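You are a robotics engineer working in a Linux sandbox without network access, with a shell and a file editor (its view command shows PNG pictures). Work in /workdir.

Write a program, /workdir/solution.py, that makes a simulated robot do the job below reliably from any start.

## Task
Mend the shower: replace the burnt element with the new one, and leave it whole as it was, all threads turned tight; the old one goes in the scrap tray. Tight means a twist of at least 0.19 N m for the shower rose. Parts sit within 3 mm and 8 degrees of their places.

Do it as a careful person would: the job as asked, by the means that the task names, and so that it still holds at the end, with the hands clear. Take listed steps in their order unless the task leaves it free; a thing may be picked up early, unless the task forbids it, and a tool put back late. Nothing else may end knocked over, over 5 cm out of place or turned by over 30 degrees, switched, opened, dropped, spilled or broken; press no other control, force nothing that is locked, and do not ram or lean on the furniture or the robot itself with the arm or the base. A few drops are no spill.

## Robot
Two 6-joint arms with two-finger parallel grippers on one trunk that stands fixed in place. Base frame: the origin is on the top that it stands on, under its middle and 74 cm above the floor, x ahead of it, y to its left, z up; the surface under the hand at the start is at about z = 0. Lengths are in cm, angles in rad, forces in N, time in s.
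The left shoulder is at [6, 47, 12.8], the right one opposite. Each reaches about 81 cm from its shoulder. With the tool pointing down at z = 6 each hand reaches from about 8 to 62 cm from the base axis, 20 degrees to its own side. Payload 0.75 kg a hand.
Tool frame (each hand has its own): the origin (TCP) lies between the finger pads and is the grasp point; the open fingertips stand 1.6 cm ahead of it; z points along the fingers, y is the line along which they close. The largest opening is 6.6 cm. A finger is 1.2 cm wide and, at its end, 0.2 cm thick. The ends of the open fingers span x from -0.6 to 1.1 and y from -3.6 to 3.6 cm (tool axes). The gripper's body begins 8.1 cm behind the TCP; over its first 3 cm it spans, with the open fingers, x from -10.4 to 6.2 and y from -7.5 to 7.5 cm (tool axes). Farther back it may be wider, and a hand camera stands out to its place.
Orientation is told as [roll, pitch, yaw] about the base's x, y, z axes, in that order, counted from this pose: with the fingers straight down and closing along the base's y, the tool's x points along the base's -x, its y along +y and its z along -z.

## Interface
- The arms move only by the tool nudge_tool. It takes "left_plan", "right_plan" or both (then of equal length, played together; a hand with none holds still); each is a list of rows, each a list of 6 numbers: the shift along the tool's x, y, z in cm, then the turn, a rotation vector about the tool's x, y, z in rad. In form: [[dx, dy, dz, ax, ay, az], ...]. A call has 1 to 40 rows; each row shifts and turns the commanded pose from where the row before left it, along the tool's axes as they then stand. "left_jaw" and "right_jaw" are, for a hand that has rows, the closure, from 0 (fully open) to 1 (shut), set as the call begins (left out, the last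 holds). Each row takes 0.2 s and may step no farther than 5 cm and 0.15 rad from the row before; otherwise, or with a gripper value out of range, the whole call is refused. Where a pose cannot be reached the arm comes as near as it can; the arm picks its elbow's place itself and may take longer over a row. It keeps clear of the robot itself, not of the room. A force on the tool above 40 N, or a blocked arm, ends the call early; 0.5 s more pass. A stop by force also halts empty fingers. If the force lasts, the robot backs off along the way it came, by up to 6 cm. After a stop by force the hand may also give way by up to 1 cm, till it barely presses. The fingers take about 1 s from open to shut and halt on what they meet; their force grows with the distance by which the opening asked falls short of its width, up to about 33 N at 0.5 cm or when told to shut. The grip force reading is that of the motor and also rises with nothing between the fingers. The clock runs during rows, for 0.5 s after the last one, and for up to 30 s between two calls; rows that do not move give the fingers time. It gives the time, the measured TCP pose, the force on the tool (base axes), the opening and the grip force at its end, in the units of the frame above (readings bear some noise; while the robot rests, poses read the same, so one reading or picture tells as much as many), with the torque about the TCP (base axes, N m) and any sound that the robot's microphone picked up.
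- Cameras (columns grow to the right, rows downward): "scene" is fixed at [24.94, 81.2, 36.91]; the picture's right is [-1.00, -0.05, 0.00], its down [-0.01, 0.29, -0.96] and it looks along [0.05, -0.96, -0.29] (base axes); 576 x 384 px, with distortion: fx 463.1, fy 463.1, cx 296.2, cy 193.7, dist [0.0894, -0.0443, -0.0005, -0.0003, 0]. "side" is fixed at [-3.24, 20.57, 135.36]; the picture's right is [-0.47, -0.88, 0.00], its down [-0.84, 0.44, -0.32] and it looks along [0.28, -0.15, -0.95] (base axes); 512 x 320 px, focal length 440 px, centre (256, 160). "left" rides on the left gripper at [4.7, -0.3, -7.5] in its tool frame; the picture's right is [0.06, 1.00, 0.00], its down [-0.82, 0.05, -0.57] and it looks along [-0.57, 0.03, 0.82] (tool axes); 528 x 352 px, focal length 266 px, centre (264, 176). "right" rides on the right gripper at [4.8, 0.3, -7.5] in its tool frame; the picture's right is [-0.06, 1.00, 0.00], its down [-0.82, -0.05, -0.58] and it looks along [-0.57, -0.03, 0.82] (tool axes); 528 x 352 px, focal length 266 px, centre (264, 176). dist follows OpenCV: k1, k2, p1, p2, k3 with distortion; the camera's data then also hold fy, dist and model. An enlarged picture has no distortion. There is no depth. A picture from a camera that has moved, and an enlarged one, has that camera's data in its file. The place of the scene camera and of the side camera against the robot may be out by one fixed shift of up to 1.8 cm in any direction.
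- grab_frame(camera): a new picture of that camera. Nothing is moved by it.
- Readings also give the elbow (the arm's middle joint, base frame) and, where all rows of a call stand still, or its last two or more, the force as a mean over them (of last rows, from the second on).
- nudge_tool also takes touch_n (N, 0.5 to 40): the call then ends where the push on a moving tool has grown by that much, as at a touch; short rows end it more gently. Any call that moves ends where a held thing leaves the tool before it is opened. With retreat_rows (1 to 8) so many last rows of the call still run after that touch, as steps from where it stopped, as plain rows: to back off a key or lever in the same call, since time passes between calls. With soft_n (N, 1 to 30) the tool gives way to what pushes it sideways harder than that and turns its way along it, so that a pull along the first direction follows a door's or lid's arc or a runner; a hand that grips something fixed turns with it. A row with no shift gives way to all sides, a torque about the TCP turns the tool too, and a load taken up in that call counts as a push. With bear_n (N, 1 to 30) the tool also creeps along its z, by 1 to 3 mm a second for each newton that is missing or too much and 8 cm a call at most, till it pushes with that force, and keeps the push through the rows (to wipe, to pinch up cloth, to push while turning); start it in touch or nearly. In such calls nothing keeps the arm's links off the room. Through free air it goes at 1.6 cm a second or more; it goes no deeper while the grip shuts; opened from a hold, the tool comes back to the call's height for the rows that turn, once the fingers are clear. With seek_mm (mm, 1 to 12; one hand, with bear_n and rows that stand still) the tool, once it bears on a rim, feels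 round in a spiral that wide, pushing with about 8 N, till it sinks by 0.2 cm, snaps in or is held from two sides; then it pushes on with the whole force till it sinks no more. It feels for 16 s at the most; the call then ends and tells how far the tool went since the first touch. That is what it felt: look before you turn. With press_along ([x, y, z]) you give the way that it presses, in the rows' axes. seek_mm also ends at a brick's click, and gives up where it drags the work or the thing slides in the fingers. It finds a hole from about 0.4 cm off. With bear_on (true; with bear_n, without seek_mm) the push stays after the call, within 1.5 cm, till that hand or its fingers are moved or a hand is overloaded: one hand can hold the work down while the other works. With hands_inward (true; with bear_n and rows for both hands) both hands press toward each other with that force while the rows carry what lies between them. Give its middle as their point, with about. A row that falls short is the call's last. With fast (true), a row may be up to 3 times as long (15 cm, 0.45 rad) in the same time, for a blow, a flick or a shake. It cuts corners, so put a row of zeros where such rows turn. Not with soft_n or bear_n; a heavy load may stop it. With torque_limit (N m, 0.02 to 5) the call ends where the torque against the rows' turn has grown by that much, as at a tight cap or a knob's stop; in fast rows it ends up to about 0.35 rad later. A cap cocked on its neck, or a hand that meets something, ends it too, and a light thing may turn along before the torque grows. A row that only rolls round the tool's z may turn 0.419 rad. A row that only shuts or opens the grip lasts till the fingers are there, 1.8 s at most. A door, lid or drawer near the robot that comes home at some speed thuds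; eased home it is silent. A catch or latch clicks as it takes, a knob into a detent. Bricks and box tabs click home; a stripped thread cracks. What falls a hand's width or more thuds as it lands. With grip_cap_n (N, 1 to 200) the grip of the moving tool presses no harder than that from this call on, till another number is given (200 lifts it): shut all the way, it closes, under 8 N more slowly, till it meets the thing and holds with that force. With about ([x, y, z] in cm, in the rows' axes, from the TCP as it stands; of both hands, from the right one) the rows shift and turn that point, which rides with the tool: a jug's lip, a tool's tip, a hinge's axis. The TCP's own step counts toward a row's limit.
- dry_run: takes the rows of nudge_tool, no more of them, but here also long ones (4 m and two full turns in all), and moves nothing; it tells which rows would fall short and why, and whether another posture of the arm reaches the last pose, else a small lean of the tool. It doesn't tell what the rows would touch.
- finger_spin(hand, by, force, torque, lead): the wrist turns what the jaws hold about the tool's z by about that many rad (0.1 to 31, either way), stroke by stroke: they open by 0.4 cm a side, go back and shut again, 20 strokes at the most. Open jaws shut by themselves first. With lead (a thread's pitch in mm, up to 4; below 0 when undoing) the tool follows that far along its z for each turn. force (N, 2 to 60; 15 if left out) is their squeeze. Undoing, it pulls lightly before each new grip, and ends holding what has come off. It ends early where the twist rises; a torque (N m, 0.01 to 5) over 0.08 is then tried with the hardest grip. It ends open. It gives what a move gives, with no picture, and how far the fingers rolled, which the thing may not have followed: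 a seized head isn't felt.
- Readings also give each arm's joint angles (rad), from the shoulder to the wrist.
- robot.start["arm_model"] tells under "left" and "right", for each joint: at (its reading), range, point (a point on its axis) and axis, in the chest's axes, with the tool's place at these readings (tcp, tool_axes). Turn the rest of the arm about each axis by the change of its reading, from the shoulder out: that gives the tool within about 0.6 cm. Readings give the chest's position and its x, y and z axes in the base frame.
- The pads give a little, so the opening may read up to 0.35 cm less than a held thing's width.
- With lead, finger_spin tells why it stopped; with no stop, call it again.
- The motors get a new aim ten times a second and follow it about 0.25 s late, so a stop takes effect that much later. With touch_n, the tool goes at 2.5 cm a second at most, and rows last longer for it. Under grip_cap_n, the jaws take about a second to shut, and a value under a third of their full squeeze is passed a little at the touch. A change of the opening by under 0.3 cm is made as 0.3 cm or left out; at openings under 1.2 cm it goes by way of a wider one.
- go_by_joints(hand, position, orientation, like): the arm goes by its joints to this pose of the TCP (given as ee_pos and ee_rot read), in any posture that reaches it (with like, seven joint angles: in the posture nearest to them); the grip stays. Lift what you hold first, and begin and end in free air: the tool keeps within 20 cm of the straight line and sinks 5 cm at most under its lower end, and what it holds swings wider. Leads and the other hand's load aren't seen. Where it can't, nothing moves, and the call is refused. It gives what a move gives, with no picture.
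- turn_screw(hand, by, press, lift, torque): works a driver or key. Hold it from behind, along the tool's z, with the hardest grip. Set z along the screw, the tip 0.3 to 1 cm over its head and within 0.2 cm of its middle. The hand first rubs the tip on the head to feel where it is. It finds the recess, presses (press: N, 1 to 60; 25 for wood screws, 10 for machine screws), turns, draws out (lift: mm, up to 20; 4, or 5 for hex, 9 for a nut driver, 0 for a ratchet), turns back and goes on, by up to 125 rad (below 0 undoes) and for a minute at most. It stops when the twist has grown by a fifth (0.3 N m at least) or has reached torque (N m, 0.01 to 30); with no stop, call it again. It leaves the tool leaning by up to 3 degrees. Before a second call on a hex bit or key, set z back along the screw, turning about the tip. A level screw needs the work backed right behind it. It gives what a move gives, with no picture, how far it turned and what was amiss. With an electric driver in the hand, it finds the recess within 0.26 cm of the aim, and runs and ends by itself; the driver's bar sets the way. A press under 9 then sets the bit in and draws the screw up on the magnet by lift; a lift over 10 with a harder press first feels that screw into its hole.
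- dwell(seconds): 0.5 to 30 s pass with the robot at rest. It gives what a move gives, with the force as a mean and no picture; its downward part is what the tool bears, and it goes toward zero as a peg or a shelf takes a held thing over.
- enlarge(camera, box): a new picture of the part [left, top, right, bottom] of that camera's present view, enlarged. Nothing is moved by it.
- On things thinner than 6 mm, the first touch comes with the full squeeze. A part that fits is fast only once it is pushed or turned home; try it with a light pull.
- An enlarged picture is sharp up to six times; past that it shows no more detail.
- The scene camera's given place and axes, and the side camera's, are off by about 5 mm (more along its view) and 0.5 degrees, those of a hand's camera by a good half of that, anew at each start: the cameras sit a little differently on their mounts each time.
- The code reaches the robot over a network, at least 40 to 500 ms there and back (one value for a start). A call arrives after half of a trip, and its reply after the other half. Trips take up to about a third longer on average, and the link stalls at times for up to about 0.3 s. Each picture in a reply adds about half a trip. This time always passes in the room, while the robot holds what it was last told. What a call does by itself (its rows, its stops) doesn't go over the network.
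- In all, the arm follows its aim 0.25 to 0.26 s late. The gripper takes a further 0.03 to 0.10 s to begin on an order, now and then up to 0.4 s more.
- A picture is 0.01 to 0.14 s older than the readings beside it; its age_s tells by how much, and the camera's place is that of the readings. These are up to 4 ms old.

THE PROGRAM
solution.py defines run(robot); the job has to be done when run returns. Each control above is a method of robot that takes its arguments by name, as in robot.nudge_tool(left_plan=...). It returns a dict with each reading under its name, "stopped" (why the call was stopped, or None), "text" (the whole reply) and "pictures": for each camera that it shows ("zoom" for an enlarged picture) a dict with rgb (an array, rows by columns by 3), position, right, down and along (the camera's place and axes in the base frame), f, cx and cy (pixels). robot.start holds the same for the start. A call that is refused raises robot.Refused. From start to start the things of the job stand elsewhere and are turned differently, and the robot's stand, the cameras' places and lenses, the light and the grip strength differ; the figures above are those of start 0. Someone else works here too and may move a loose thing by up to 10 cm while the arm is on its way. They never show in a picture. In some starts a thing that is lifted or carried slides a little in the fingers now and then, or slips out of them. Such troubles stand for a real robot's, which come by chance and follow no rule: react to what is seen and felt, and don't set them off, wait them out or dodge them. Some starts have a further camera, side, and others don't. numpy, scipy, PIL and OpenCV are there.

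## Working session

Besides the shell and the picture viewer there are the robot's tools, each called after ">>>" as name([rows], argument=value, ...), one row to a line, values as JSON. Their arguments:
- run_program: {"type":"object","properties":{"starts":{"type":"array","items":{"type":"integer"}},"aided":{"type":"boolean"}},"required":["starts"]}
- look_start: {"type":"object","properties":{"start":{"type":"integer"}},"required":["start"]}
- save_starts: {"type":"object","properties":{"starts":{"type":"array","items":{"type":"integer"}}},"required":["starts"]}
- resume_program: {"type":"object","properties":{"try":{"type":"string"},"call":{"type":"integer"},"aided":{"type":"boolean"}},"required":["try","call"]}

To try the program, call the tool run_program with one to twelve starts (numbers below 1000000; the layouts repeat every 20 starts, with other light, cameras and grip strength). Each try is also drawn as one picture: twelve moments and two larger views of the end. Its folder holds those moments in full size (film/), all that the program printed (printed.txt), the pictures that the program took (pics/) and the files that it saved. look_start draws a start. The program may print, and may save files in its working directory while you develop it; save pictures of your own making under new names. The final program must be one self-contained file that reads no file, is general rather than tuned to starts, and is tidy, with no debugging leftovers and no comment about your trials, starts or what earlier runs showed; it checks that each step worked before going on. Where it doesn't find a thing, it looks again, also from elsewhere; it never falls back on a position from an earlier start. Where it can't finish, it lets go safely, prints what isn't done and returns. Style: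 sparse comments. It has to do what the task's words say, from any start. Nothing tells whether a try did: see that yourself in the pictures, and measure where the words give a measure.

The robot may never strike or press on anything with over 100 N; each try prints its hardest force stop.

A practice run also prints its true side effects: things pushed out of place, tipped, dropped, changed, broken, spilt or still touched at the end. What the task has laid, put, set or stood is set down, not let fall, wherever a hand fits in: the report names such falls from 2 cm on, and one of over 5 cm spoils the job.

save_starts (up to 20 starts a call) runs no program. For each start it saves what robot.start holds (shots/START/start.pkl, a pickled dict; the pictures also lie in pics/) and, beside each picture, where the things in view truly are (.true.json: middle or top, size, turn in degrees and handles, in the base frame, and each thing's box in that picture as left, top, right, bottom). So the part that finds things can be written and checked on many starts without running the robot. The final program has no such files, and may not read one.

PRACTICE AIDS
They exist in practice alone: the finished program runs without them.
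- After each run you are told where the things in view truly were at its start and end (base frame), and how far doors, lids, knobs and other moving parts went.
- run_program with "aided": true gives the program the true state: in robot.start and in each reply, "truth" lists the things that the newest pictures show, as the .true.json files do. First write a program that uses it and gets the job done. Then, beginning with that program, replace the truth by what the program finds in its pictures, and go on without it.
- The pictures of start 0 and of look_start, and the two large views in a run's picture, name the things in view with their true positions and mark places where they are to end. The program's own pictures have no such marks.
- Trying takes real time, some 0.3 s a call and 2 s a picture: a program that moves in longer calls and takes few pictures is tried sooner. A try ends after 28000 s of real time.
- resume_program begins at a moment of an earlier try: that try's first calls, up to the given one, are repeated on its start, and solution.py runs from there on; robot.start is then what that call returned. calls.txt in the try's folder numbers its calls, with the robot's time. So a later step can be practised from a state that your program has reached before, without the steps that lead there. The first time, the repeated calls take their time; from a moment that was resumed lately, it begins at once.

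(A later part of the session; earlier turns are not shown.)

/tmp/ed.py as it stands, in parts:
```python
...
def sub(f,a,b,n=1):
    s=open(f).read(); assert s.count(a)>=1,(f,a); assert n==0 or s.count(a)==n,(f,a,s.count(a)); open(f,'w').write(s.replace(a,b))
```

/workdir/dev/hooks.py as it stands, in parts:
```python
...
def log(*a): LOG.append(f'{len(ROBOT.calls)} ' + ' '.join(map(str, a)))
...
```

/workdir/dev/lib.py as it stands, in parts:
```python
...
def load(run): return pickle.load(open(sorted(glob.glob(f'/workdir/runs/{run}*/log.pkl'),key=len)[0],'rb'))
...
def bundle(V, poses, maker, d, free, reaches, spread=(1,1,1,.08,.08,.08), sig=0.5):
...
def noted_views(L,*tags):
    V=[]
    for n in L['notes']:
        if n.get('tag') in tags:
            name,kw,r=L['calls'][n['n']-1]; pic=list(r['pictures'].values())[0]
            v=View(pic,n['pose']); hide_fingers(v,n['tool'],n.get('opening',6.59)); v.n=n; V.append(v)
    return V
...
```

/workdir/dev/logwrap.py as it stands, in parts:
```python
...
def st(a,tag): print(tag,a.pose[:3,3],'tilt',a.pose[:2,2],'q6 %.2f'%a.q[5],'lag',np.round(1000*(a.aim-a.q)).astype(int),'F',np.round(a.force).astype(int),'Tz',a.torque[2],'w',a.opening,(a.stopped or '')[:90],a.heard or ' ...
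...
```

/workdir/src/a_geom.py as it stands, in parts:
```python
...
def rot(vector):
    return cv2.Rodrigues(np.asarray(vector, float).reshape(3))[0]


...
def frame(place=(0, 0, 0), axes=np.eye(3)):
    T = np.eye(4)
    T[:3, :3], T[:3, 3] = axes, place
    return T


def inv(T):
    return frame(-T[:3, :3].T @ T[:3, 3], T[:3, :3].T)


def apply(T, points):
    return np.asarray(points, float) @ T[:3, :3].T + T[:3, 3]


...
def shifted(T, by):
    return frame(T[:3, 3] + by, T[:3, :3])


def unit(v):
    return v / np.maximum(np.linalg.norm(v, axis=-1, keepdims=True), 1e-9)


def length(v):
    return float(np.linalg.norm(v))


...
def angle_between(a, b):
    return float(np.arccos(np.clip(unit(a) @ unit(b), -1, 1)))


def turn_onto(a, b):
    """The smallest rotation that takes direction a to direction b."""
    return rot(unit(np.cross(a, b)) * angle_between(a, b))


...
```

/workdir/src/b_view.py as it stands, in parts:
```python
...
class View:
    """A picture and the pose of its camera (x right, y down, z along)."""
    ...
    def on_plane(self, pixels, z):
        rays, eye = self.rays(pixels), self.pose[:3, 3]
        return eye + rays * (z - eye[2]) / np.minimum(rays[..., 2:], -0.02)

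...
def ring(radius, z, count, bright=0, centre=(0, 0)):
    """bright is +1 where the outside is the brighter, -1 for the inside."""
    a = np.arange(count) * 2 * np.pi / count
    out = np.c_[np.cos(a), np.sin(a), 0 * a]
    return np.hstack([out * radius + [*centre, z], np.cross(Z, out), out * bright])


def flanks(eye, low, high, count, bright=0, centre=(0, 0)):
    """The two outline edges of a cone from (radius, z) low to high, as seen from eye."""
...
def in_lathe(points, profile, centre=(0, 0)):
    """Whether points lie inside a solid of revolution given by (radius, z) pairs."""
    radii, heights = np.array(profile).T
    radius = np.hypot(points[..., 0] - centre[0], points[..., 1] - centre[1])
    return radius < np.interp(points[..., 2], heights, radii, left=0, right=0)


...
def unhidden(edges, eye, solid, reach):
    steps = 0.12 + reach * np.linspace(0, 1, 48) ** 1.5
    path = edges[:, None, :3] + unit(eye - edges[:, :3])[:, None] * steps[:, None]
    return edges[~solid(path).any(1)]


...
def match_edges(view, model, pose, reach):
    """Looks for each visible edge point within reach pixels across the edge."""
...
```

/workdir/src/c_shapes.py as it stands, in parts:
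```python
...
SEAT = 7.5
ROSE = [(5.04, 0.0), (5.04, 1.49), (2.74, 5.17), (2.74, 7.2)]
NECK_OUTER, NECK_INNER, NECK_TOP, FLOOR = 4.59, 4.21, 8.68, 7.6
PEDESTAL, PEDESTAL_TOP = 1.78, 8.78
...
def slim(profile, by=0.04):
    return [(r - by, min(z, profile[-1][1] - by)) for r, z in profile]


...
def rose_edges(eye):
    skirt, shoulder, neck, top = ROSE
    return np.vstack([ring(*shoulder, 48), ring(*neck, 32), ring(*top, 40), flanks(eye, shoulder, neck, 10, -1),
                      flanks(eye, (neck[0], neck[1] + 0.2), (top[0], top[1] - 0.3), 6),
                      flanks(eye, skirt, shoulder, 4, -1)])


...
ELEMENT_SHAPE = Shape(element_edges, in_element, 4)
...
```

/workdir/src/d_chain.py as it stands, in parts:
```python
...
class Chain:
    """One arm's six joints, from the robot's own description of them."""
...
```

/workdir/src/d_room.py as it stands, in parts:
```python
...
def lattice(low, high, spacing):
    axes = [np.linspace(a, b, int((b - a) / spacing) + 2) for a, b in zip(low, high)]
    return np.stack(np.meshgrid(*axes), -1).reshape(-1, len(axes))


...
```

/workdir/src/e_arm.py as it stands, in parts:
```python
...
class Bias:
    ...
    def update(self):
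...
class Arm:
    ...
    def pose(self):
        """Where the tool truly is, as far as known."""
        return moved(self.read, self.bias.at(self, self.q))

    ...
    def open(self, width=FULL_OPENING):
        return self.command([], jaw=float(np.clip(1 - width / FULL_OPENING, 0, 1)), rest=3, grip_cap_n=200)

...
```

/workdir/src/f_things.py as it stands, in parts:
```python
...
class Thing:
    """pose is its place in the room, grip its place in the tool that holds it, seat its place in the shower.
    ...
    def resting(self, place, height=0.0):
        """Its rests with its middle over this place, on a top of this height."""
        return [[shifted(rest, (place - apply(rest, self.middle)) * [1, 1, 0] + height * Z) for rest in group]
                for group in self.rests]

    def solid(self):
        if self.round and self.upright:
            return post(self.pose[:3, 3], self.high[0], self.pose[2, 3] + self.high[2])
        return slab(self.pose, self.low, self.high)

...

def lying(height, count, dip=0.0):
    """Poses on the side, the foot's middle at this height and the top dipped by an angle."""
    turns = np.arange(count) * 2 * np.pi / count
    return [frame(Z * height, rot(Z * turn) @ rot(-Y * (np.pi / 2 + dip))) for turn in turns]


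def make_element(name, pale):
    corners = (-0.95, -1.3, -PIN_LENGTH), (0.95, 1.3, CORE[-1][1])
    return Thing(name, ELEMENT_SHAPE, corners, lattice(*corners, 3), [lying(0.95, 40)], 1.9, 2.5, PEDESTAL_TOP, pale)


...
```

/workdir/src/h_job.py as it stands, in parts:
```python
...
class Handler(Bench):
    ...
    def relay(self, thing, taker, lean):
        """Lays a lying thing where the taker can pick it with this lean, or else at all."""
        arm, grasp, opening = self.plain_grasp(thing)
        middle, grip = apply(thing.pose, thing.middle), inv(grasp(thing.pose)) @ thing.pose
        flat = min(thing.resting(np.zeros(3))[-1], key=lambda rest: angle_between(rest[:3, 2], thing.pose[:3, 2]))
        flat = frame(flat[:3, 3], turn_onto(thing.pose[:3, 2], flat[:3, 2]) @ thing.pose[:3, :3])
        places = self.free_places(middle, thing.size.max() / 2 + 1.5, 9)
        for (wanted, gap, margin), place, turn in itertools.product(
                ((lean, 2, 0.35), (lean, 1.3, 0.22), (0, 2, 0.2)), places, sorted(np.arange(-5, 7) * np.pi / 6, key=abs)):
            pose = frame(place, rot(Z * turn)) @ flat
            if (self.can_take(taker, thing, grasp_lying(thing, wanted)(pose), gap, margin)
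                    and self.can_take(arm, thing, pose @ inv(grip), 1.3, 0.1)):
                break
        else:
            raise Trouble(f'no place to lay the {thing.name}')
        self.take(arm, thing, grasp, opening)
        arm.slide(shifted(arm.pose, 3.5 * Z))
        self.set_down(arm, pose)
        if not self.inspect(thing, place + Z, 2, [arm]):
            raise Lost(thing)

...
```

```bash
cd /workdir && cat dev/lib.py dev/show.py dev/tr.py dev/replay.py; ls runs/030_start110; cat runs/030_start110/printed.txt; grep -n "find\|inspect\|spot" runs/030_start110/trace.txt | sed -n 1,70p
```

```text
import glob, pickle, sys, os
src=''.join(open(f).read() for f in sorted(glob.glob('/workdir/src/*.py')))
exec(compile(src,'<src>','exec'))
np.set_printoptions(precision=3, suppress=True, linewidth=200)
def load(run): return pickle.load(open(sorted(glob.glob(f'/workdir/runs/{run}*/log.pkl'),key=len)[0],'rb'))
def readpose(r,h): return frame(r[h+'_ee_pos'], Rotation.from_euler('xyz', r[h+'_ee_rot']).as_matrix()@TOOL_DOWN)
def draw(view, model=None, pose=None, img=None, color=(255,0,255), k=1):
    if img is None:
        img=view.rgb.copy(); img[view.hidden]=img[view.hidden]//2+np.uint8([0,0,90])
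        if k!=1: img=cv2.resize(img,None,fx=k,fy=k,interpolation=cv2.INTER_CUBIC)
    if model is not None:
        e,px,n,s=outline(view,model,pose)
        for p in px[view.shows(px)]: cv2.circle(img,(int(round((p[0]+.5)*k-.5)),int(round((p[1]+.5)*k-.5))),1 if k>1 else 0,color,-1); 
        if k==1:
            for p in px[view.shows(px)]: img[int(round(p[1])):int(round(p[1]))+2,int(round(p[0])):int(round(p[0]))+2]=color
    return img
def sheet(ims, out='/workdir/pics/m.png', cols=3, w=None):
    if w: ims=[cv2.resize(i,(w,int(w*2/3)),interpolation=cv2.INTER_AREA) for i in ims]
    h,w=max(i.shape[0] for i in ims),max(i.shape[1] for i in ims); rows=(len(ims)+cols-1)//cols
    W=np.zeros((rows*h,cols*w,3),np.uint8)
    for k,i in enumerate(ims): W[k//cols*h:k//cols*h+i.shape[0],k%cols*w:k%cols*w+i.shape[1]]=i
    cv2.imwrite(out,W[...,::-1])
def label(img,t): 
    img=np.ascontiguousarray(img); cv2.putText(img,str(t),(4,16),0,0.5,(0,0,0),3); cv2.putText(img,str(t),(4,16),0,0.5,(255,255,0),1); return img
def mounts(L):
    out={}
    for s in L['shots']:
        if s['tag']=='finger' and s['box'] is not None and s['r'][s['cam']+'_grip_width']>6:
            h=s['cam']; v=View(s['pic']); v.pose=inv(readpose(s['r'],h))@v.pose; m=fingers_model(s['r'][h+'_grip_width'])
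            p=search_outline(v,m,[np.eye(4)],0.9)[0]; f=fit_outline(v,m,p,[.4,.4,.4,.005,.005,.005],(20,12,8,5,3,2),prior=np.eye(4))
            out[h]=(v.pose,inv(f.pose)@v.pose,f.support)
    return out
def bundle(V, poses, maker, d, free, reaches, spread=(1,1,1,.08,.08,.08), sig=0.5):
    d=dict(d); d0=dict(d); poses=list(poses); pri=list(poses); spread=np.array(spread,float)
    for reach in reaches:
        data=[]
        for v,p in zip(V,poses):
            eye=apply(inv(p),v.pose[:3,3]); full=maker(d)(eye,False); e,f,n,w=match_edges(v,maker(d),p,reach)
            data.append((eye,cKDTree(full[:,:6]).query(e[:,:6])[1],f,n,w,len(full)))
        for it in range(3):
            H=np.eye(len(free))/sig**2; g=np.array([d[k]-d0[k] for k in free])/sig**2; keep=[]; allm=[]
            for v,p,p0,(eye,idx,f,n,w,N) in zip(V,poses,pri,data):
                def miss(pts,x=np.zeros(6)): return ((v.project(apply(p@twist(x),pts))-f)*n).sum(1)
                def pts(dd):
                    E=maker(dd)(eye,False); return E[idx,:3] if len(E)==N else None
                P=pts(d)
                if P is None: keep.append(None); continue
                m=miss(P); Jp=np.array([miss(P,s)-m for s in np.eye(6)*1e-4]).T*1e4
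                Jd=np.array([(lambda Q: miss(Q)-m if Q is not None else 0*m)(pts({**d,k:d[k]+1e-4})) for k in free]).T*1e4
                W=w/(1+(m/(.35*reach))**2)**2; allm.append(m[w>.4])
                A=Jp.T@(Jp*W[:,None])+np.diag(spread**-2); B=Jp.T@(Jd*W[:,None]); a=Jp.T@(W*m)+untwist(inv(p0)@p)/spread**2
                H+=Jd.T@(Jd*W[:,None])-B.T@np.linalg.solve(A,B); g+=Jd.T@(W*m)-B.T@np.linalg.solve(A,a); keep.append((A,B,a))
            dx=-np.linalg.solve(H,g)
            for k,x in zip(free,dx): d[k]+=x
            poses=[p if k is None else p@twist(-np.linalg.solve(k[0],k[2]+k[1]@dx)) for p,k in zip(poses,keep)]
    print({k:round(float(d[k]),3) for k in free},'med',np.median(abs(np.concatenate(allm))))
    return d,poses
def noted_views(L,*tags):
    V=[]
    for n in L['notes']:
        if n.get('tag') in tags:
            name,kw,r=L['calls'][n['n']-1]; pic=list(r['pictures'].values())[0]
            v=View(pic,n['pose']); hide_fingers(v,n['tool'],n.get('opening',6.59)); v.n=n; V.append(v)
    return V
def offline(run,n):
    """The Job as it was at snapshot n, with no robot behind it."""
    G=globals()
    if 'restored' not in G: exec(open('/workdir/dev/logwrap.py').read()+open('/workdir/dev/hooks.py').read(),G)
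    class R: start=None; Refused=Exception
    G['ROBOT']=r=G['Logged'](R()); return G['restored'](r,run,n)
exec(open('/workdir/dev/lib.py').read())
# show.py RUN a b [cols w] : pictures between calls a and b with fits drawn
run=sys.argv[1]; a,b=int(sys.argv[2]),int(sys.argv[3]); L=pickle.load(open(f'/workdir/runs/{run}/log.pkl','rb')); ims=[]
for n in L['notes']:
    if a<=n['n']<=b and 'pose' in n and (len(sys.argv)<7 or n['tag'] in sys.argv[6:]):
        im=list(L['calls'][n['n']-1][2]['pictures'].values())[0]['rgb'].copy(); t=f"{n['n']} {n['hand'][0]} {n['tag']}"
        fits=n.get('fits',[])[-3:]
        for (fn,name,pose,sup,px),col in zip(fits,[(255,0,255),(0,255,255),(255,255,0)]):
            t+=f' {sup:.2f}'
            for p in px: 
                u,v=np.rint(np.clip(p,-999,999)).astype(int)
                if 0<=u<im.shape[1] and 0<=v<im.shape[0]: im[v:v+2,u:u+2]=col
        ims.append(label(im,t))
sheet(ims,cols=int(sys.argv[4]) if len(sys.argv)>4 else 3,w=int(sys.argv[5]) if len(sys.argv)>5 else None)
exec(open('/workdir/dev/lib.py').read())
def trace(run,a,b,h='right'):
    L=load(run); st=L['start']; c=Chain(st['arm_model'][h],np.array(st['chest position'])); C=readpose(st,h); 
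    for i,(name,kw,r) in enumerate(L['calls']):
        if name!='nudge_tool' or h+'_plan' not in kw: continue
        for row in kw[h+'_plan']: C=C@twist(np.array(row))
        T=readpose(r,h); q=np.array(r[h+'_joint angles'])[c.used]
        if a<=i<=b: print(i,len(kw[h+'_plan']),kw.get(h+'_jaw'),T[:3,3],'lag',np.round((c.refine(C,q)-c.refine(T,q))*1000).astype(int),'q6 %.2f'%q[5],np.round(r[h+'_contact_force']),r[h+'_ft_torque'][2],r[h+'_grip_width'],r.get('heard') or '',(r['stopped'] or '')[:300])
        if r['stopped']: C=T
if __name__=='__main__': trace(sys.argv[1],int(sys.argv[2]),int(sys.argv[3]),*sys.argv[4:])
# replay.py RUN : runs the dev build against the logged replies (only while the code makes the same calls), to add snapshots
import sys,pickle,os,glob
d=sorted(glob.glob(f'/workdir/runs/{sys.argv[1]}*'),key=len)[0]; L=pickle.load(open(d+'/log.pkl','rb'))
class R:
    start=L['start']; k=0
    class Refused(Exception): pass
    def __getattr__(s,name):
        def call(**kw):
            n,kw0,r=L['calls'][R.k]; R.k+=1; assert n==name,(R.k,n,name); return r
        return call
os.makedirs('/tmp/rp',exist_ok=True); os.chdir('/tmp/rp'); G={}; exec(compile(open('/workdir/solution.py').read(),'/workdir/solution.py','exec'),G); G['run'](R())
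calls.txt
film
film.png
log.pkl
pics
printed.txt
solution.py
trace.txt
trouble: the left arm is held up on its way 239
trouble: the new element was not found 339
trouble: lost the new element 344
trouble: the new element was not found 462
trouble: the left arm is held up on its way 545
trouble: lost the new element 607
trouble: lost the new element 672
trouble: the left arm is held up on its way 754
trouble: the new element was not found 875
trouble: the left arm is held up on its way 939
GAVE UP 939 the left arm is held up on its way
real 1295 s
3:10 find_shower  sup 0.82 n 227 at [31.31 -8.64  0.56] off 
48:133 > find scrap tray
49:133 > inspect scrap tray  
50:136 spot scrap tray sup 0.99 n 95 at [31.32 22.96 -0.25] off 
51:137 < inspect 1.0 
63:160 > inspect scrap tray   
64:162 spot scrap tray sup 0.89 n 72 at [31.35 22.98 -0.26] off 
65:163 < inspect 1.0 
71:177 > inspect scrap tray   
72:179 spot scrap tray sup 0.98 n 96 at [31.26 23.04 -0.2 ] off 
73:180 < inspect 1.0 
75:180 > find new element
76:180 > inspect new element  
77:183 spot new element sup 0.08 n 106 at [13.49 -8.    1.7 ] off 
78:185 spot new element sup 0.11 n 106 at [15.42 -7.86  1.77] off 
79:185 < inspect 0.0 
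80:185 > inspect new element  
81:188 spot new element sup 0.39 n 112 at [28.75  8.04  1.17] off 
82:190 spot new element sup 0.34 n 99 at [30.75  7.79  1.53] off 
83:190 < inspect 0.0 
84:190 > inspect new element  
85:193 spot new element sup 0.31 n 103 at [ 48.28 -34.19   1.44] off 
86:195 spot new element sup 0.25 n 97 at [ 48.8  -33.16   2.02] off 
87:195 < inspect 0.0 
88:195 > inspect new element  
89:198 spot new element sup 0.37 n 106 at [32.57 22.83  0.26] off 
90:200 spot new element sup 0.41 n 113 at [33.18 22.99  0.25] off 
91:200 < inspect 0.0 
92:200 > inspect new element  
93:202 spot new element sup 0.36 n 110 at [30.92 11.52  1.09] off 
94:204 spot new element sup 0.37 n 107 at [30.28  6.7   1.63] off 
95:204 < inspect 0.0 
97:221 > inspect new element  
98:223 spot new element sup 0.42 n 109 at [13.76 -1.12  1.18] off 
99:225 spot new element sup 0.43 n 107 at [14.67 -1.6   1.23] off 
100:225 < inspect 0.0 
101:225 > inspect new element  
102:228 spot new element sup 0.40 n 107 at [30.92  6.36  1.25] off 
103:230 spot new element sup 0.38 n 107 at [30.84  7.07  1.86] off 
104:230 < inspect 0.0 
105:230 > inspect new element  
106:232 spot new element sup 0.42 n 107 at [30.89  6.2   1.25] off 
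107:234 spot new element sup 0.43 n 101 at [30.76  2.37  1.47] off 
108:234 < inspect 0.0 
109:234 > inspect new element  
110:236 spot new element sup 0.40 n 85 at [76.51 29.06  3.89] off 
116:239 > find new element
117:239 > inspect new element  
119:243 spot new element sup 0.45 n 109 at [13.78 -1.12  1.25] off 
120:245 spot new element sup 0.42 n 106 at [16.22 -0.64  0.9 ] off 
121:245 < inspect 0.0 
122:245 > inspect new element  
123:248 spot new element sup 0.35 n 102 at [30.63  6.39  1.17] off 
124:250 spot new element sup 0.41 n 107 at [30.93  7.31  2.13] off 
125:250 < inspect 0.0 
126:250 > inspect new element  
127:252 spot new element sup 0.42 n 106 at [30.88  6.23  1.3 ] off 
128:254 spot new element sup 0.46 n 102 at [30.77  2.3   1.38] off 
129:254 < inspect 0.0 
130:254 > inspect new element  
131:256 spot new element sup 0.38 n 85 at [75.9  29.58  4.3 ] off 
134:260 spot new element sup 0.31 n 97 at [76.35 31.75  3.69] off 
135:260 < inspect 0.0 
137:277 > inspect new element  
138:279 spot new element sup 0.53 n 105 at [13.76 -1.18  1.21] off 
139:281 spot new element sup 0.46 n 106 at [14.15 -1.82  0.84] off 
140:281 < inspect 0.0 
141:281 > inspect new element  
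142:284 spot new element sup 0.41 n 104 at [30.95 11.62  1.37] off 
143:286 spot new element sup 0.38 n 106 at [30.93  7.58  2.23] off 
```

```bash
cd /workdir && python dev/show.py 030_start110 221 226 2 && cp pics/m.png pics/m1.png && python dev/show.py 030_start110 278 282 2 && python - <<'E'
import cv2,numpy as np
a=cv2.imread('/workdir/pics/m1.png');b=cv2.imread('/workdir/pics/m.png');cv2.imwrite('/workdir/pics/m.png',np.vstack([a,b]))
E
cat shots/0/pics/*side.true.json | head -80
```

```text
{"time_s": 0.0, "things": [{"name": "new element", "centre": [22.0, -1.0, 1.0], "size": [2.6, 1.9, 5.4], "yaw": 143.0, "tilt": 90, "foot_top_z": [0.0, 1.9], "box": [270, 197, 288, 207]}, {"name": "shower rose", "centre": [36.5, -10.0, 11.1], "size": [10.0, 10.0, 7.2], "yaw": -90.0, "tilt": 0, "foot_top_z": [7.5, 14.7], "box": [268, 127, 300, 159]}, {"name": "shower scrap", "top": [36.5, 23.0, 0.4], "size": [12.4, 9.4], "yaw": -90.0}, {"name": "slotted block", "centre": [35.0, 7.0, 0.8], "size": [11.0, 4.4, 1.5], "yaw": -90.0, "tilt": 0, "foot_top_z": [0.0, 1.5], "box": [226, 168, 256, 192]}, {"name": "scrap tray", "centre": [36.5, 23.0, 1.5], "size": [13.0, 10.0, 3.0], "yaw": -90.0, "tilt": 0, "foot_top_z": [0.0, 3.0], "box": [166, 173, 206, 219]}, {"name": "shower leaflet", "centre": [62.1, -23.1, 13.3], "size": [42.0, 19.3, 26.5], "yaw": -100.0, "tilt": 0, "foot_top_z": [0.0, 26.5], "box": [210, 0, 345, 112]}]}
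```

View /workdir/pics/m.png

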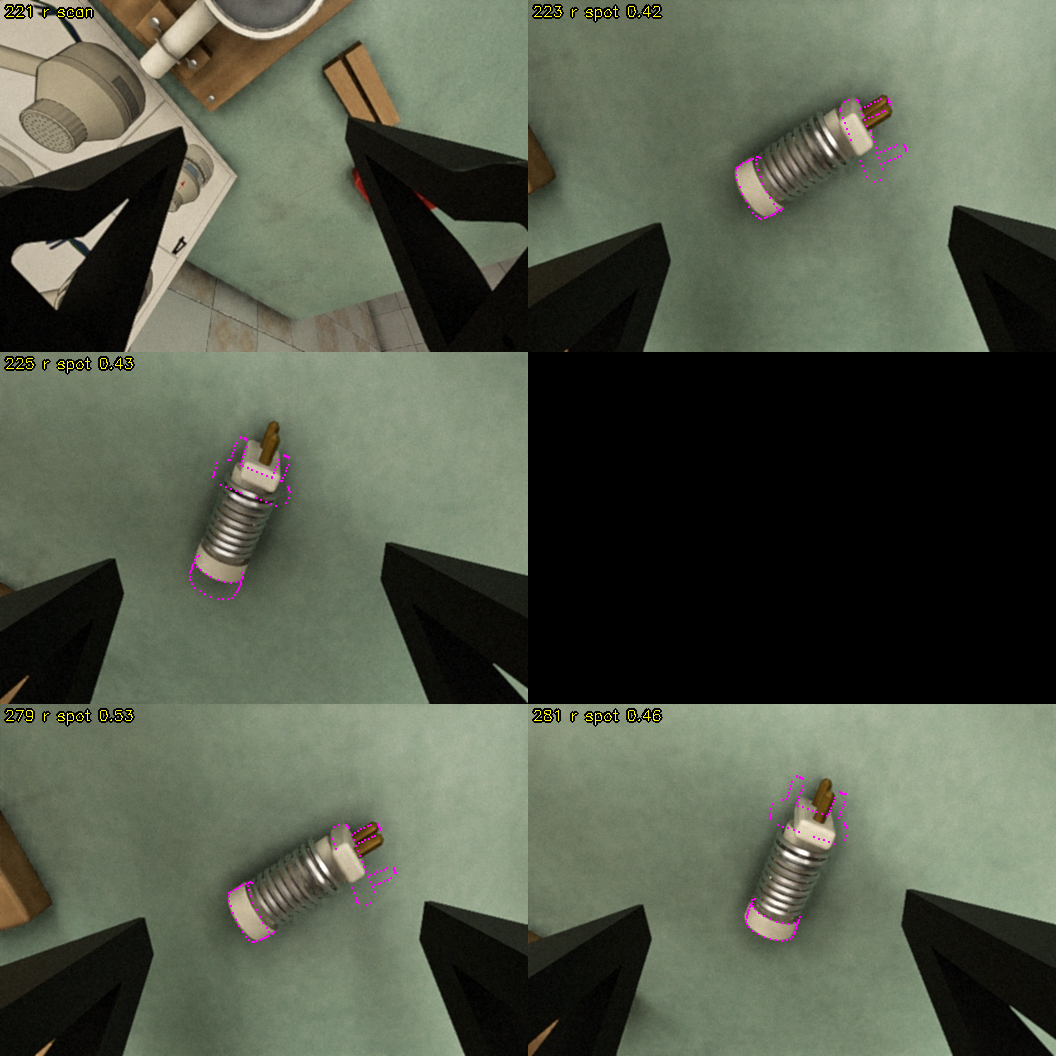

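```bash
cd /workdir && cat runs/030_start35/printed.txt; grep -n "spot rose" runs/030_start35/trace.txt | head; python - <<'E'
exec(open('/workdir/dev/lib.py').read())
rows=[]
for d in sorted(glob.glob('/workdir/runs/030_*/log.pkl')):
    L=pickle.load(open(d,'rb')); st=L['start']
    ch={h:Chain(st['arm_model'][h],np.array(st['chest position'])) for h in('left','right')}
    for i,(name,kw,r) in enumerate(L['calls']):
        for h in ch:
            if name=='nudge_tool' and h+'_plan' in kw:
                q=np.array(r[h+'_joint angles'])[ch[h].used]; rows.append((q[2],q[4],length(r[h+'_contact_force']),bool(r['stopped']),r[h+'_ee_pos'][2],len(kw[h+'_plan'])))
R=np.array(rows,float)
for k,name in((0,'q2'),(1,'q4')):
    for a,b in zip([0,.2,.3,.4,.5,.6,.8,1.0,1.5],[.2,.3,.4,.5,.6,.8,1.0,1.5,3.2]):
        m=(R[:,k]>=a)&(R[:,k]<b)&(R[:,5]>5)
        if m.any(): print(name,a,b,m.sum(),'F50/90/max',np.percentile(R[m,2],[50,90,100]).round(0),'stops',R[m,3].sum())
E
```

```text
trouble: lost the rose 347
trouble: lost the rose 352
trouble: lost the rose 357
trouble: lost the rose 362
trouble: lost the rose 367
trouble: lost the rose 372
trouble: lost the rose 377
trouble: lost the rose 382
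trouble: lost the rose 387
trouble: lost the rose 392
GAVE UP 392 lost the rose
real 678 s
195:347 spot rose sup 0.56 n 86 at [ 21.64 -30.2   -0.45] off [ 0.044 -0.036 -0.287 -0.014  0.009 -0.001]
200:349 spot rose sup 0.77 n 117 at [ 21.51 -30.24  -0.09] off [-0.066 -0.059 -0.095 -0.001 -0.003  0.   ]
201:349 spot rose sup 0.40 n 90 at [ 17.79 -31.77   5.14] off 
206:352 spot rose sup 0.57 n 90 at [ 21.62 -30.24  -0.37] off [ 0.102 -0.002 -0.273 -0.008  0.009 -0.004]
211:354 spot rose sup 0.82 n 116 at [ 21.52 -30.24  -0.08] off [ 0.012 -0.004 -0.083 -0.001 -0.001  0.   ]
212:354 spot rose sup 0.35 n 89 at [ 20.08 -33.91   5.16] off 
217:357 spot rose sup 0.57 n 88 at [ 21.57 -30.22  -0.27] off [ 0.055  0.02  -0.184 -0.006  0.004 -0.007]
222:359 spot rose sup 0.81 n 116 at [ 21.52 -30.24  -0.11] off [ 0.01  -0.007 -0.112 -0.003 -0.001 -0.   ]
223:359 spot rose sup 0.41 n 91 at [ 21.09 -34.37   5.28] off 
228:362 spot rose sup 0.59 n 87 at [ 21.65 -30.24  -0.46] off [ 0.129  0.    -0.346 -0.01   0.005 -0.005]
q2 0.3 0.4 1 F50/90/max [5. 5. 5.] stops 0.0
q2 0.4 0.5 2 F50/90/max [31. 37. 39.] stops 1.0
q2 0.6 0.8 55 F50/90/max [30. 35. 37.] stops 15.0
q2 0.8 1.0 72 F50/90/max [22. 27. 33.] stops 0.0
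q2 1.0 1.5 452 F50/90/max [11. 22. 28.] stops 8.0
q2 1.5 3.2 549 F50/90/max [13. 18. 23.] stops 2.0
q4 0.2 0.3 5 F50/90/max [10. 16. 16.] stops 0.0
q4 0.3 0.4 5 F50/90/max [7. 9. 9.] stops 0.0
q4 0.4 0.5 9 F50/90/max [ 6. 13. 16.] stops 0.0
q4 0.5 0.6 37 F50/90/max [11. 14. 22.] stops 0.0
q4 0.6 0.8 51 F50/90/max [ 9. 14. 18.] stops 0.0
q4 0.8 1.0 49 F50/90/max [10. 16. 21.] stops 0.0
q4 1.0 1.5 611 F50/90/max [12. 21. 39.] stops 26.0
q4 1.5 3.2 364 F50/90/max [14. 28. 37.] stops 0.0
```

```bash
cd /workdir && python - <<'E'
exec(open('/workdir/dev/lib.py').read())
for d in sorted(glob.glob('/workdir/runs/0[23][089]_*/log.pkl')):
    if int(d.split('/')[3][:3])<28: continue
    L=pickle.load(open(d,'rb')); st=L['start']
    ch={h:Chain(st['arm_model'][h],np.array(st['chest position'])) for h in('left','right')}
    out=[]
    for i,(name,kw,r) in enumerate(L['calls']):
        for h in ch:
            if name=='nudge_tool' and h+'_plan' in kw and len(kw[h+'_plan'])>5:
                q=np.array(r[h+'_joint angles'])[ch[h].used]
                if q[2]<0.95:
                    steps=[x['step'] for x in L['notes'] if 'step' in x and x['n']<=i]
                    out.append(f"{i}{h[0]} {steps[-1] if steps else 'survey'} {q[2]:.2f} F{length(r[h+'_contact_force']):.0f}{'!' if r['stopped'] else ''}")
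    print(d.split('/')[3],len(out),'; '.join(out[:7]))
E
python dev/show.py 030_start35 345 350 2
```

```text
028_start14 3 35l sweep 0.80 F28; 44r sweep 0.84 F27; 200r pick_lying 0.84 F8
028_start16 3 29l sweep 0.71 F31; 38r sweep 0.93 F24; 189r inspect 0.71 F23
028_start19 15 29l sweep 0.78 F28; 38r sweep 0.93 F27; 42r free_hands 0.82 F28; 61r grip_rose 0.94 F7; 62r grip_rose 0.94 F16; 66r grip_rose 0.93 F2; 68r grip_rose 0.93 F8
028_start3 35 29l sweep 0.74 F31; 38r sweep 0.92 F25; 42r free_hands 0.75 F33; 48r grip_rose 0.92 F22; 53r grip_rose 0.90 F20; 54r grip_rose 0.90 F6; 58r grip_rose 0.90 F3
028_start4 2 29l sweep 0.74 F29; 38r sweep 0.93 F24
028_start5 8 35l sweep 0.75 F26; 44r sweep 0.92 F26; 194l fit_new 0.92 F25; 229r inspect 0.80 F30; 257r inspect 0.61 F34; 284r inspect 0.78 F31; 287r free_hands 0.92 F15
028_start8 3 29l sweep 0.76 F29; 38r sweep 0.88 F26; 182l inspect 0.49 F33
028_start9 3 31l sweep 0.70 F30; 40r sweep 0.89 F28; 199r inspect 0.79 F28
029_start11 1 29l sweep 0.72 F33
029_start12 2 29l sweep 0.72 F34; 38r sweep 0.94 F28
029_start13 2 29l sweep 0.73 F28; 38r sweep 0.92 F23
029_start15 17 29l sweep 0.70 F33; 38r sweep 0.90 F24; 189l fit_new 0.87 F29; 191l fit_new 0.89 F28; 198r inspect 0.77 F28; 208r inspect 0.44 F28; 227l sweep 0.81 F30
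029_start17 3 29l sweep 0.73 F33; 38r sweep 0.93 F28; 347r start_thread 0.88 F30
029_start18 2 29l sweep 0.76 F30; 38r sweep 0.90 F27
029_start20 3 29l sweep 0.70 F32; 38r sweep 0.91 F26; 340r start_thread 0.87 F11
029_start24 2 29l sweep 0.80 F28; 38r sweep 0.93 F24
029_start29 8 29l sweep 0.70 F31; 38r sweep 0.92 F26; 169l sweep 0.68 F30; 178r sweep 0.94 F26; 203l sweep 0.78 F29; 272l check_tray 0.42 F30; 274l check_tray 0.70 F36
029_start36 3 29l sweep 0.72 F16; 38r sweep 0.94 F24; 197r fit_new 0.76 F28
029_start39 14 29l sweep 0.74 F28; 42r free_hands 0.83 F13; 58r grip_rose 0.95 F24; 59r grip_rose 0.94 F7; 63r grip_rose 0.93 F2; 65r grip_rose 0.93 F5; 66r grip_rose 0.93 F10
029_start45 4 35l sweep 0.79 F26; 44r sweep 0.95 F26; 190l fit_new 0.88 F24; 226r take 0.91 F4
030_start101 4 29l sweep 0.69 F31; 38r sweep 0.94 F28; 186r pick_lying 0.81 F8; 203r pick_lying 0.89 F7
030_start102 2 29l sweep 0.78 F26; 38r sweep 0.87 F28
030_start103 31 29l sweep 0.80 F29; 38r sweep 0.95 F25; 42r free_hands 0.78 F32; 48r grip_rose 0.93 F11; 51r grip_rose 0.90 F16; 52r grip_rose 0.90 F7; 56r grip_rose 0.90 F12
030_start106 3 29l sweep 0.76 F30; 38r sweep 0.91 F29; 212r inspect 0.88 F31
030_start107 5 29l sweep 0.73 F31; 38r sweep 0.94 F28; 189l fit_new 0.35 F5; 196r pick_lying 0.85 F27; 210r pick_lying 0.85 F2
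030_start108 5 29l sweep 0.72 F30; 38r sweep 0.87 F20; 189l fit_new 0.45 F24; 364r sweep 0.88 F25; 373l sweep 0.71 F31
030_start110 45 29l sweep 0.73 F34; 208l sweep 0.78 F32; 234l inspect 0.73 F23; 236l inspect 0.73 F17!; 237l inspect 0.73 F23!; 238l inspect 0.66 F20!; 239l free_hands 0.68 F23!
030_start114 2 35l sweep 0.75 F29; 44r sweep 0.92 F25
030_start15 3 29l sweep 0.70 F33; 38r sweep 0.91 F24; 182l fit_new 0.85 F6
030_start29 3 29l sweep 0.71 F31; 38r sweep 0.93 F26; 189r inspect 0.79 F30
030_start35 3 29l sweep 0.69 F33; 38r sweep 0.93 F23; 185l fit_new 0.81 F29
030_start49 7 29l sweep 0.69 F31; 38r sweep 0.89 F27; 185r inspect 0.80 F30; 348r sweep 0.94 F26; 357l sweep 0.69 F30; 359l inspect 0.71 F6; 367l sweep 0.75 F27
```

View /workdir/pics/m.png

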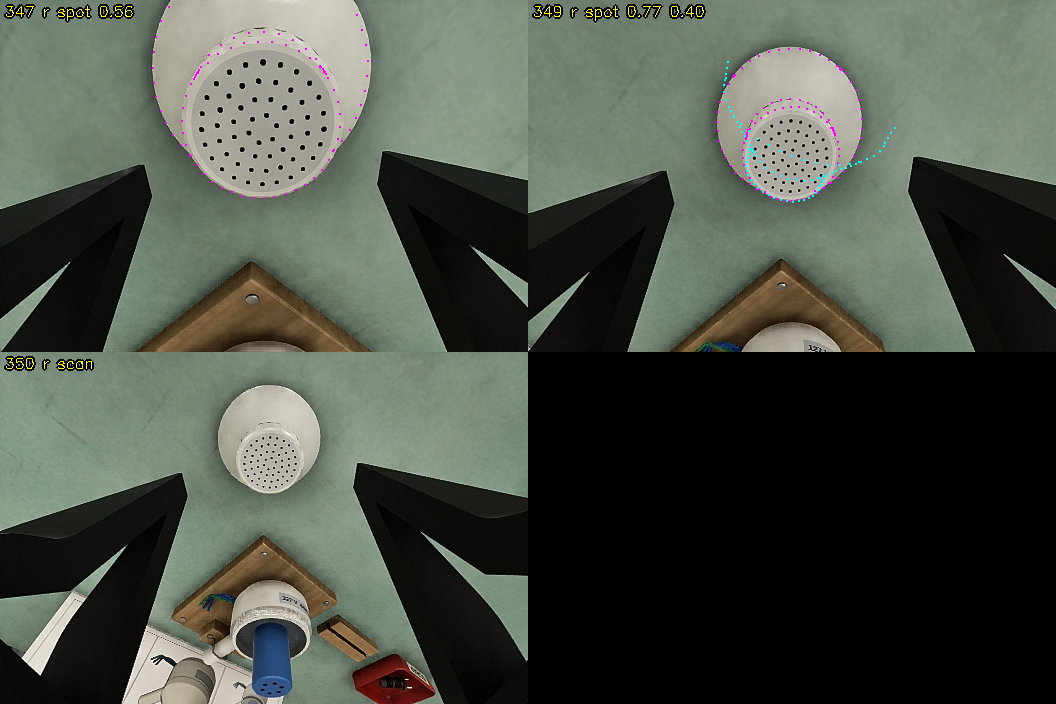

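```bash
cd /workdir && cat > /tmp/face.py <<'E'
exec(open('/workdir/dev/lib.py').read())
V=[]
for d in sorted(glob.glob('/workdir/runs/0[23][09]_*/log.pkl')):
    if int(d.split('/')[3][:3])<29: continue
    L=pickle.load(open(d,'rb')); k=0
    for v in noted_views(L,'spot','check_grip'):
        f=[x for x in v.n.get('fits',[]) if x[1]=='rose' and x[3]>0.5]
        if f and k<40: V.append((d.split('/')[3],v,f[0][2],f[0][3])); k+=1
print(len(V))
res=[]
for name,v,p,s in V:
    row=[]
    for r in (2.3,2.4,2.45,2.5,2.6):
        m=lambda eye,r=r: ring(r,7.2,40,1)
        e,found,n,w=match_edges(v,m,p,4)
        if len(e)<10: continue
    e,found,n,w=match_edges(v,lambda eye: ring(2.45,7.2,40,1),p,5)
    if len(e)<10: continue
    loc=View.__new__(View); loc.__dict__.update(v.__dict__); loc.pose=inv(p)@v.pose
    pts=loc.on_plane(found,7.2)[w>0.4]
    if len(pts)>15:
        c=least_squares(lambda x:np.hypot(pts[:,0]-x[0],pts[:,1]-x[1])-x[2],[0,0,2.45],loss='soft_l1',f_scale=0.02).x
        res.append((v.n['tag']=='spot',s,np.mean(w>0.4),*c))
R=np.array(res)
for k in (0,1): print(k,(R[:,0]==k).sum(),'\n',np.percentile(R[R[:,0]==k][:,1:],[2,20,50,80,98],axis=0))
E
python /tmp/face.py
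```

```text
171
0 128 
 [[ 0.538  0.677 -0.081 -0.093  2.436]
 [ 0.705  0.785 -0.064 -0.072  2.449]
 [ 0.787  0.934 -0.01  -0.006  2.481]
 [ 0.868  1.     0.008  0.011  2.514]
 [ 0.971  1.     0.097  0.055  2.524]]
1 43 
 [[ 0.541  1.    -0.058 -0.055  2.398]
 [ 0.593  1.    -0.05  -0.047  2.404]
 [ 0.81   1.    -0.038  0.022  2.421]
 [ 0.841  1.     0.051  0.054  2.455]
 [ 0.908  1.     0.059  0.088  2.487]]
```

```bash
cd /workdir && cat > /tmp/face2.py <<'E'
exec(open('/workdir/dev/lib.py').read())
V=[];P=[]
for d in sorted(glob.glob('/workdir/runs/030_*/log.pkl'))[:8]:
    L=pickle.load(open(d,'rb')); k=0
    for v in noted_views(L,'spot','check_grip','see_shower','rose_sits'):
        f=[x for x in v.n.get('fits',[]) if x[1]=='rose' and x[3]>0.55]
        if f and k<5: V.append(v); P.append(f[0][2]); k+=1
        elif v.n['tag']=='see_shower' and v.n['n']<30 and v.n['fits'][0][3]>0.7 and v.n['hand']=='right': V.append(v); P.append(v.n['fits'][0][2]@frame(SEAT*Z))
print(len(V))
def maker(d):
    def m(eye,hide=True):
        skirt,shoulder,neck,top=(d['rs'],0),(d['rs'],d['zs']),(d['rn'],d['zn']),(d['rt'],7.2)
        e=np.vstack([ring(*shoulder, 48), ring(*neck, 32), ring(*top, 40), ring(d['rf'],d['zf'],40,1), flanks(eye, shoulder, neck, 10, -1),
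                      flanks(eye, (neck[0], neck[1] + 0.2), (top[0], top[1] - 0.3), 6), flanks(eye, skirt, shoulder, 4, -1)])
        return unhidden(e,eye,lambda p: in_lathe(p,slim([skirt,shoulder,neck,top],0.08)),12) if hide else e
    return m
d=dict(rs=5.04,zs=1.49,rn=2.74,zn=5.17,rt=2.74,rf=2.46,zf=7.2)
d1,P1=bundle(V,P,maker,d,['rf','zf'],(3,2,2,2),spread=(.3,.3,.3,.03,.03,.001))
d2,P2=bundle(V,P1,maker,d1,['rf','zf','zs','rn','zn','rt'],(3,2,2,2),spread=(.3,.3,.3,.03,.03,.001))
E
python /tmp/face2.py
```

```text
69
{'rf': 2.384, 'zf': 7.372} med 0.2241432720650965
{'rf': 2.381, 'zf': 7.367, 'zs': 1.471, 'rn': 2.743, 'zn': 5.161, 'rt': 2.733} med 0.21616762203783124
```

```bash
cd /workdir && cp -r src keep/src_030 && cat /tmp/ed.py && python - <<'E'
exec(open('/tmp/ed.py').read())
sub('src/c_shapes.py',"ROSE = [(5.04, 0.0), (5.04, 1.49), (2.74, 5.17), (2.74, 7.2)]\n","ROSE, ROSE_FACE = [(5.04, 0.0), (5.04, 1.49), (2.74, 5.17), (2.74, 7.2)], (2.38, 7.37)\n")
sub('src/c_shapes.py',"""    return np.vstack([ring(*shoulder, 48), ring(*neck, 32), ring(*top, 40), flanks(eye, shoulder, neck, 10, -1),
                      flanks(eye, (neck[0], neck[1] + 0.2), (top[0], top[1] - 0.3), 6),
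                      flanks(eye, skirt, shoulder, 4, -1)])""","""    return np.vstack([ring(*shoulder, 48), ring(*neck, 24), ring(*top, 32), ring(*ROSE_FACE, 40, 1),
                      flanks(eye, skirt, shoulder, 4, -1), flanks(eye, shoulder, neck, 10, -1),
                      flanks(eye, (neck[0], neck[1] + 0.2), (top[0], top[1] - 0.3), 6)])""")
sub('src/f_things.py',"""def lying(height, count, dip=0.0):
    \"\"\"Poses on the side, the foot's middle at this height and the top dipped by an angle.\"\"\"
    turns = np.arange(count) * 2 * np.pi / count
    return [frame(Z * height, rot(Z * turn) @ rot(-Y * (np.pi / 2 + dip))) for turn in turns]
""","""def lying(height, count, dip=0.0, roll=0.0):
    \"\"\"Poses on the side, the foot's middle at this height and the top dipped by an angle.\"\"\"
    turns = np.arange(count) * 2 * np.pi / count
    return [frame(Z * height, rot(Z * turn) @ rot(-Y * (np.pi / 2 + dip)) @ rot(Z * roll)) for turn in turns]
""")
sub('src/f_things.py',"""    return Thing(name, ELEMENT_SHAPE, corners, lattice(*corners, 3), [lying(0.95, 40)], 1.9, 2.5, PEDESTAL_TOP, pale)""",
"""    on_edge, flat = lying(1.33, 40, 0.08, np.pi / 2), lying(0.95, 40)
    return Thing(name, ELEMENT_SHAPE, corners, lattice(*corners, 3), [on_edge, flat], 1.9, 2.5, PEDESTAL_TOP, pale)""")
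sub('src/f_things.py',"""    def solid(self):""","""    def settled(self, axes):
        \"\"\"The pose on the table, at the origin, to which it would settle from these axes.\"\"\"
        rest = min((group[0] for group in self.rests), key=lambda rest: length(abs(rest[2, :3]) - abs(axes[2])))
        up = rest[2, :3] * [np.sign(axes[2, 0]), np.sign(axes[2, 1]), 1]
        if self.round:
            up = unit(axes[2] * [1, 1, 0]) * length(up[:2]) + up[2] * Z
        return frame(rest[2, 3] * Z, turn_onto(axes @ up, Z) @ axes)

    def solid(self):""")
sub('src/h_job.py',"""        flat = min(thing.resting(np.zeros(3))[-1], key=lambda rest: angle_between(rest[:3, 2], thing.pose[:3, 2]))
        flat = frame(flat[:3, 3], turn_onto(thing.pose[:3, 2], flat[:3, 2]) @ thing.pose[:3, :3])
""","""        flat = thing.settled(thing.pose[:3, :3])
        flat = shifted(flat, -apply(flat, thing.middle) * [1, 1, 0])
""")
E
grep -n "settled" src/*.py
```

```text
import re
def sub(f,a,b,n=1):
    s=open(f).read(); assert s.count(a)>=1,(f,a); assert n==0 or s.count(a)==n,(f,a,s.count(a)); open(f,'w').write(s.replace(a,b))
src/f_things.py:29:    def settled(self, axes):
src/h_job.py:159:        flat = thing.settled(thing.pose[:3, :3])
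```

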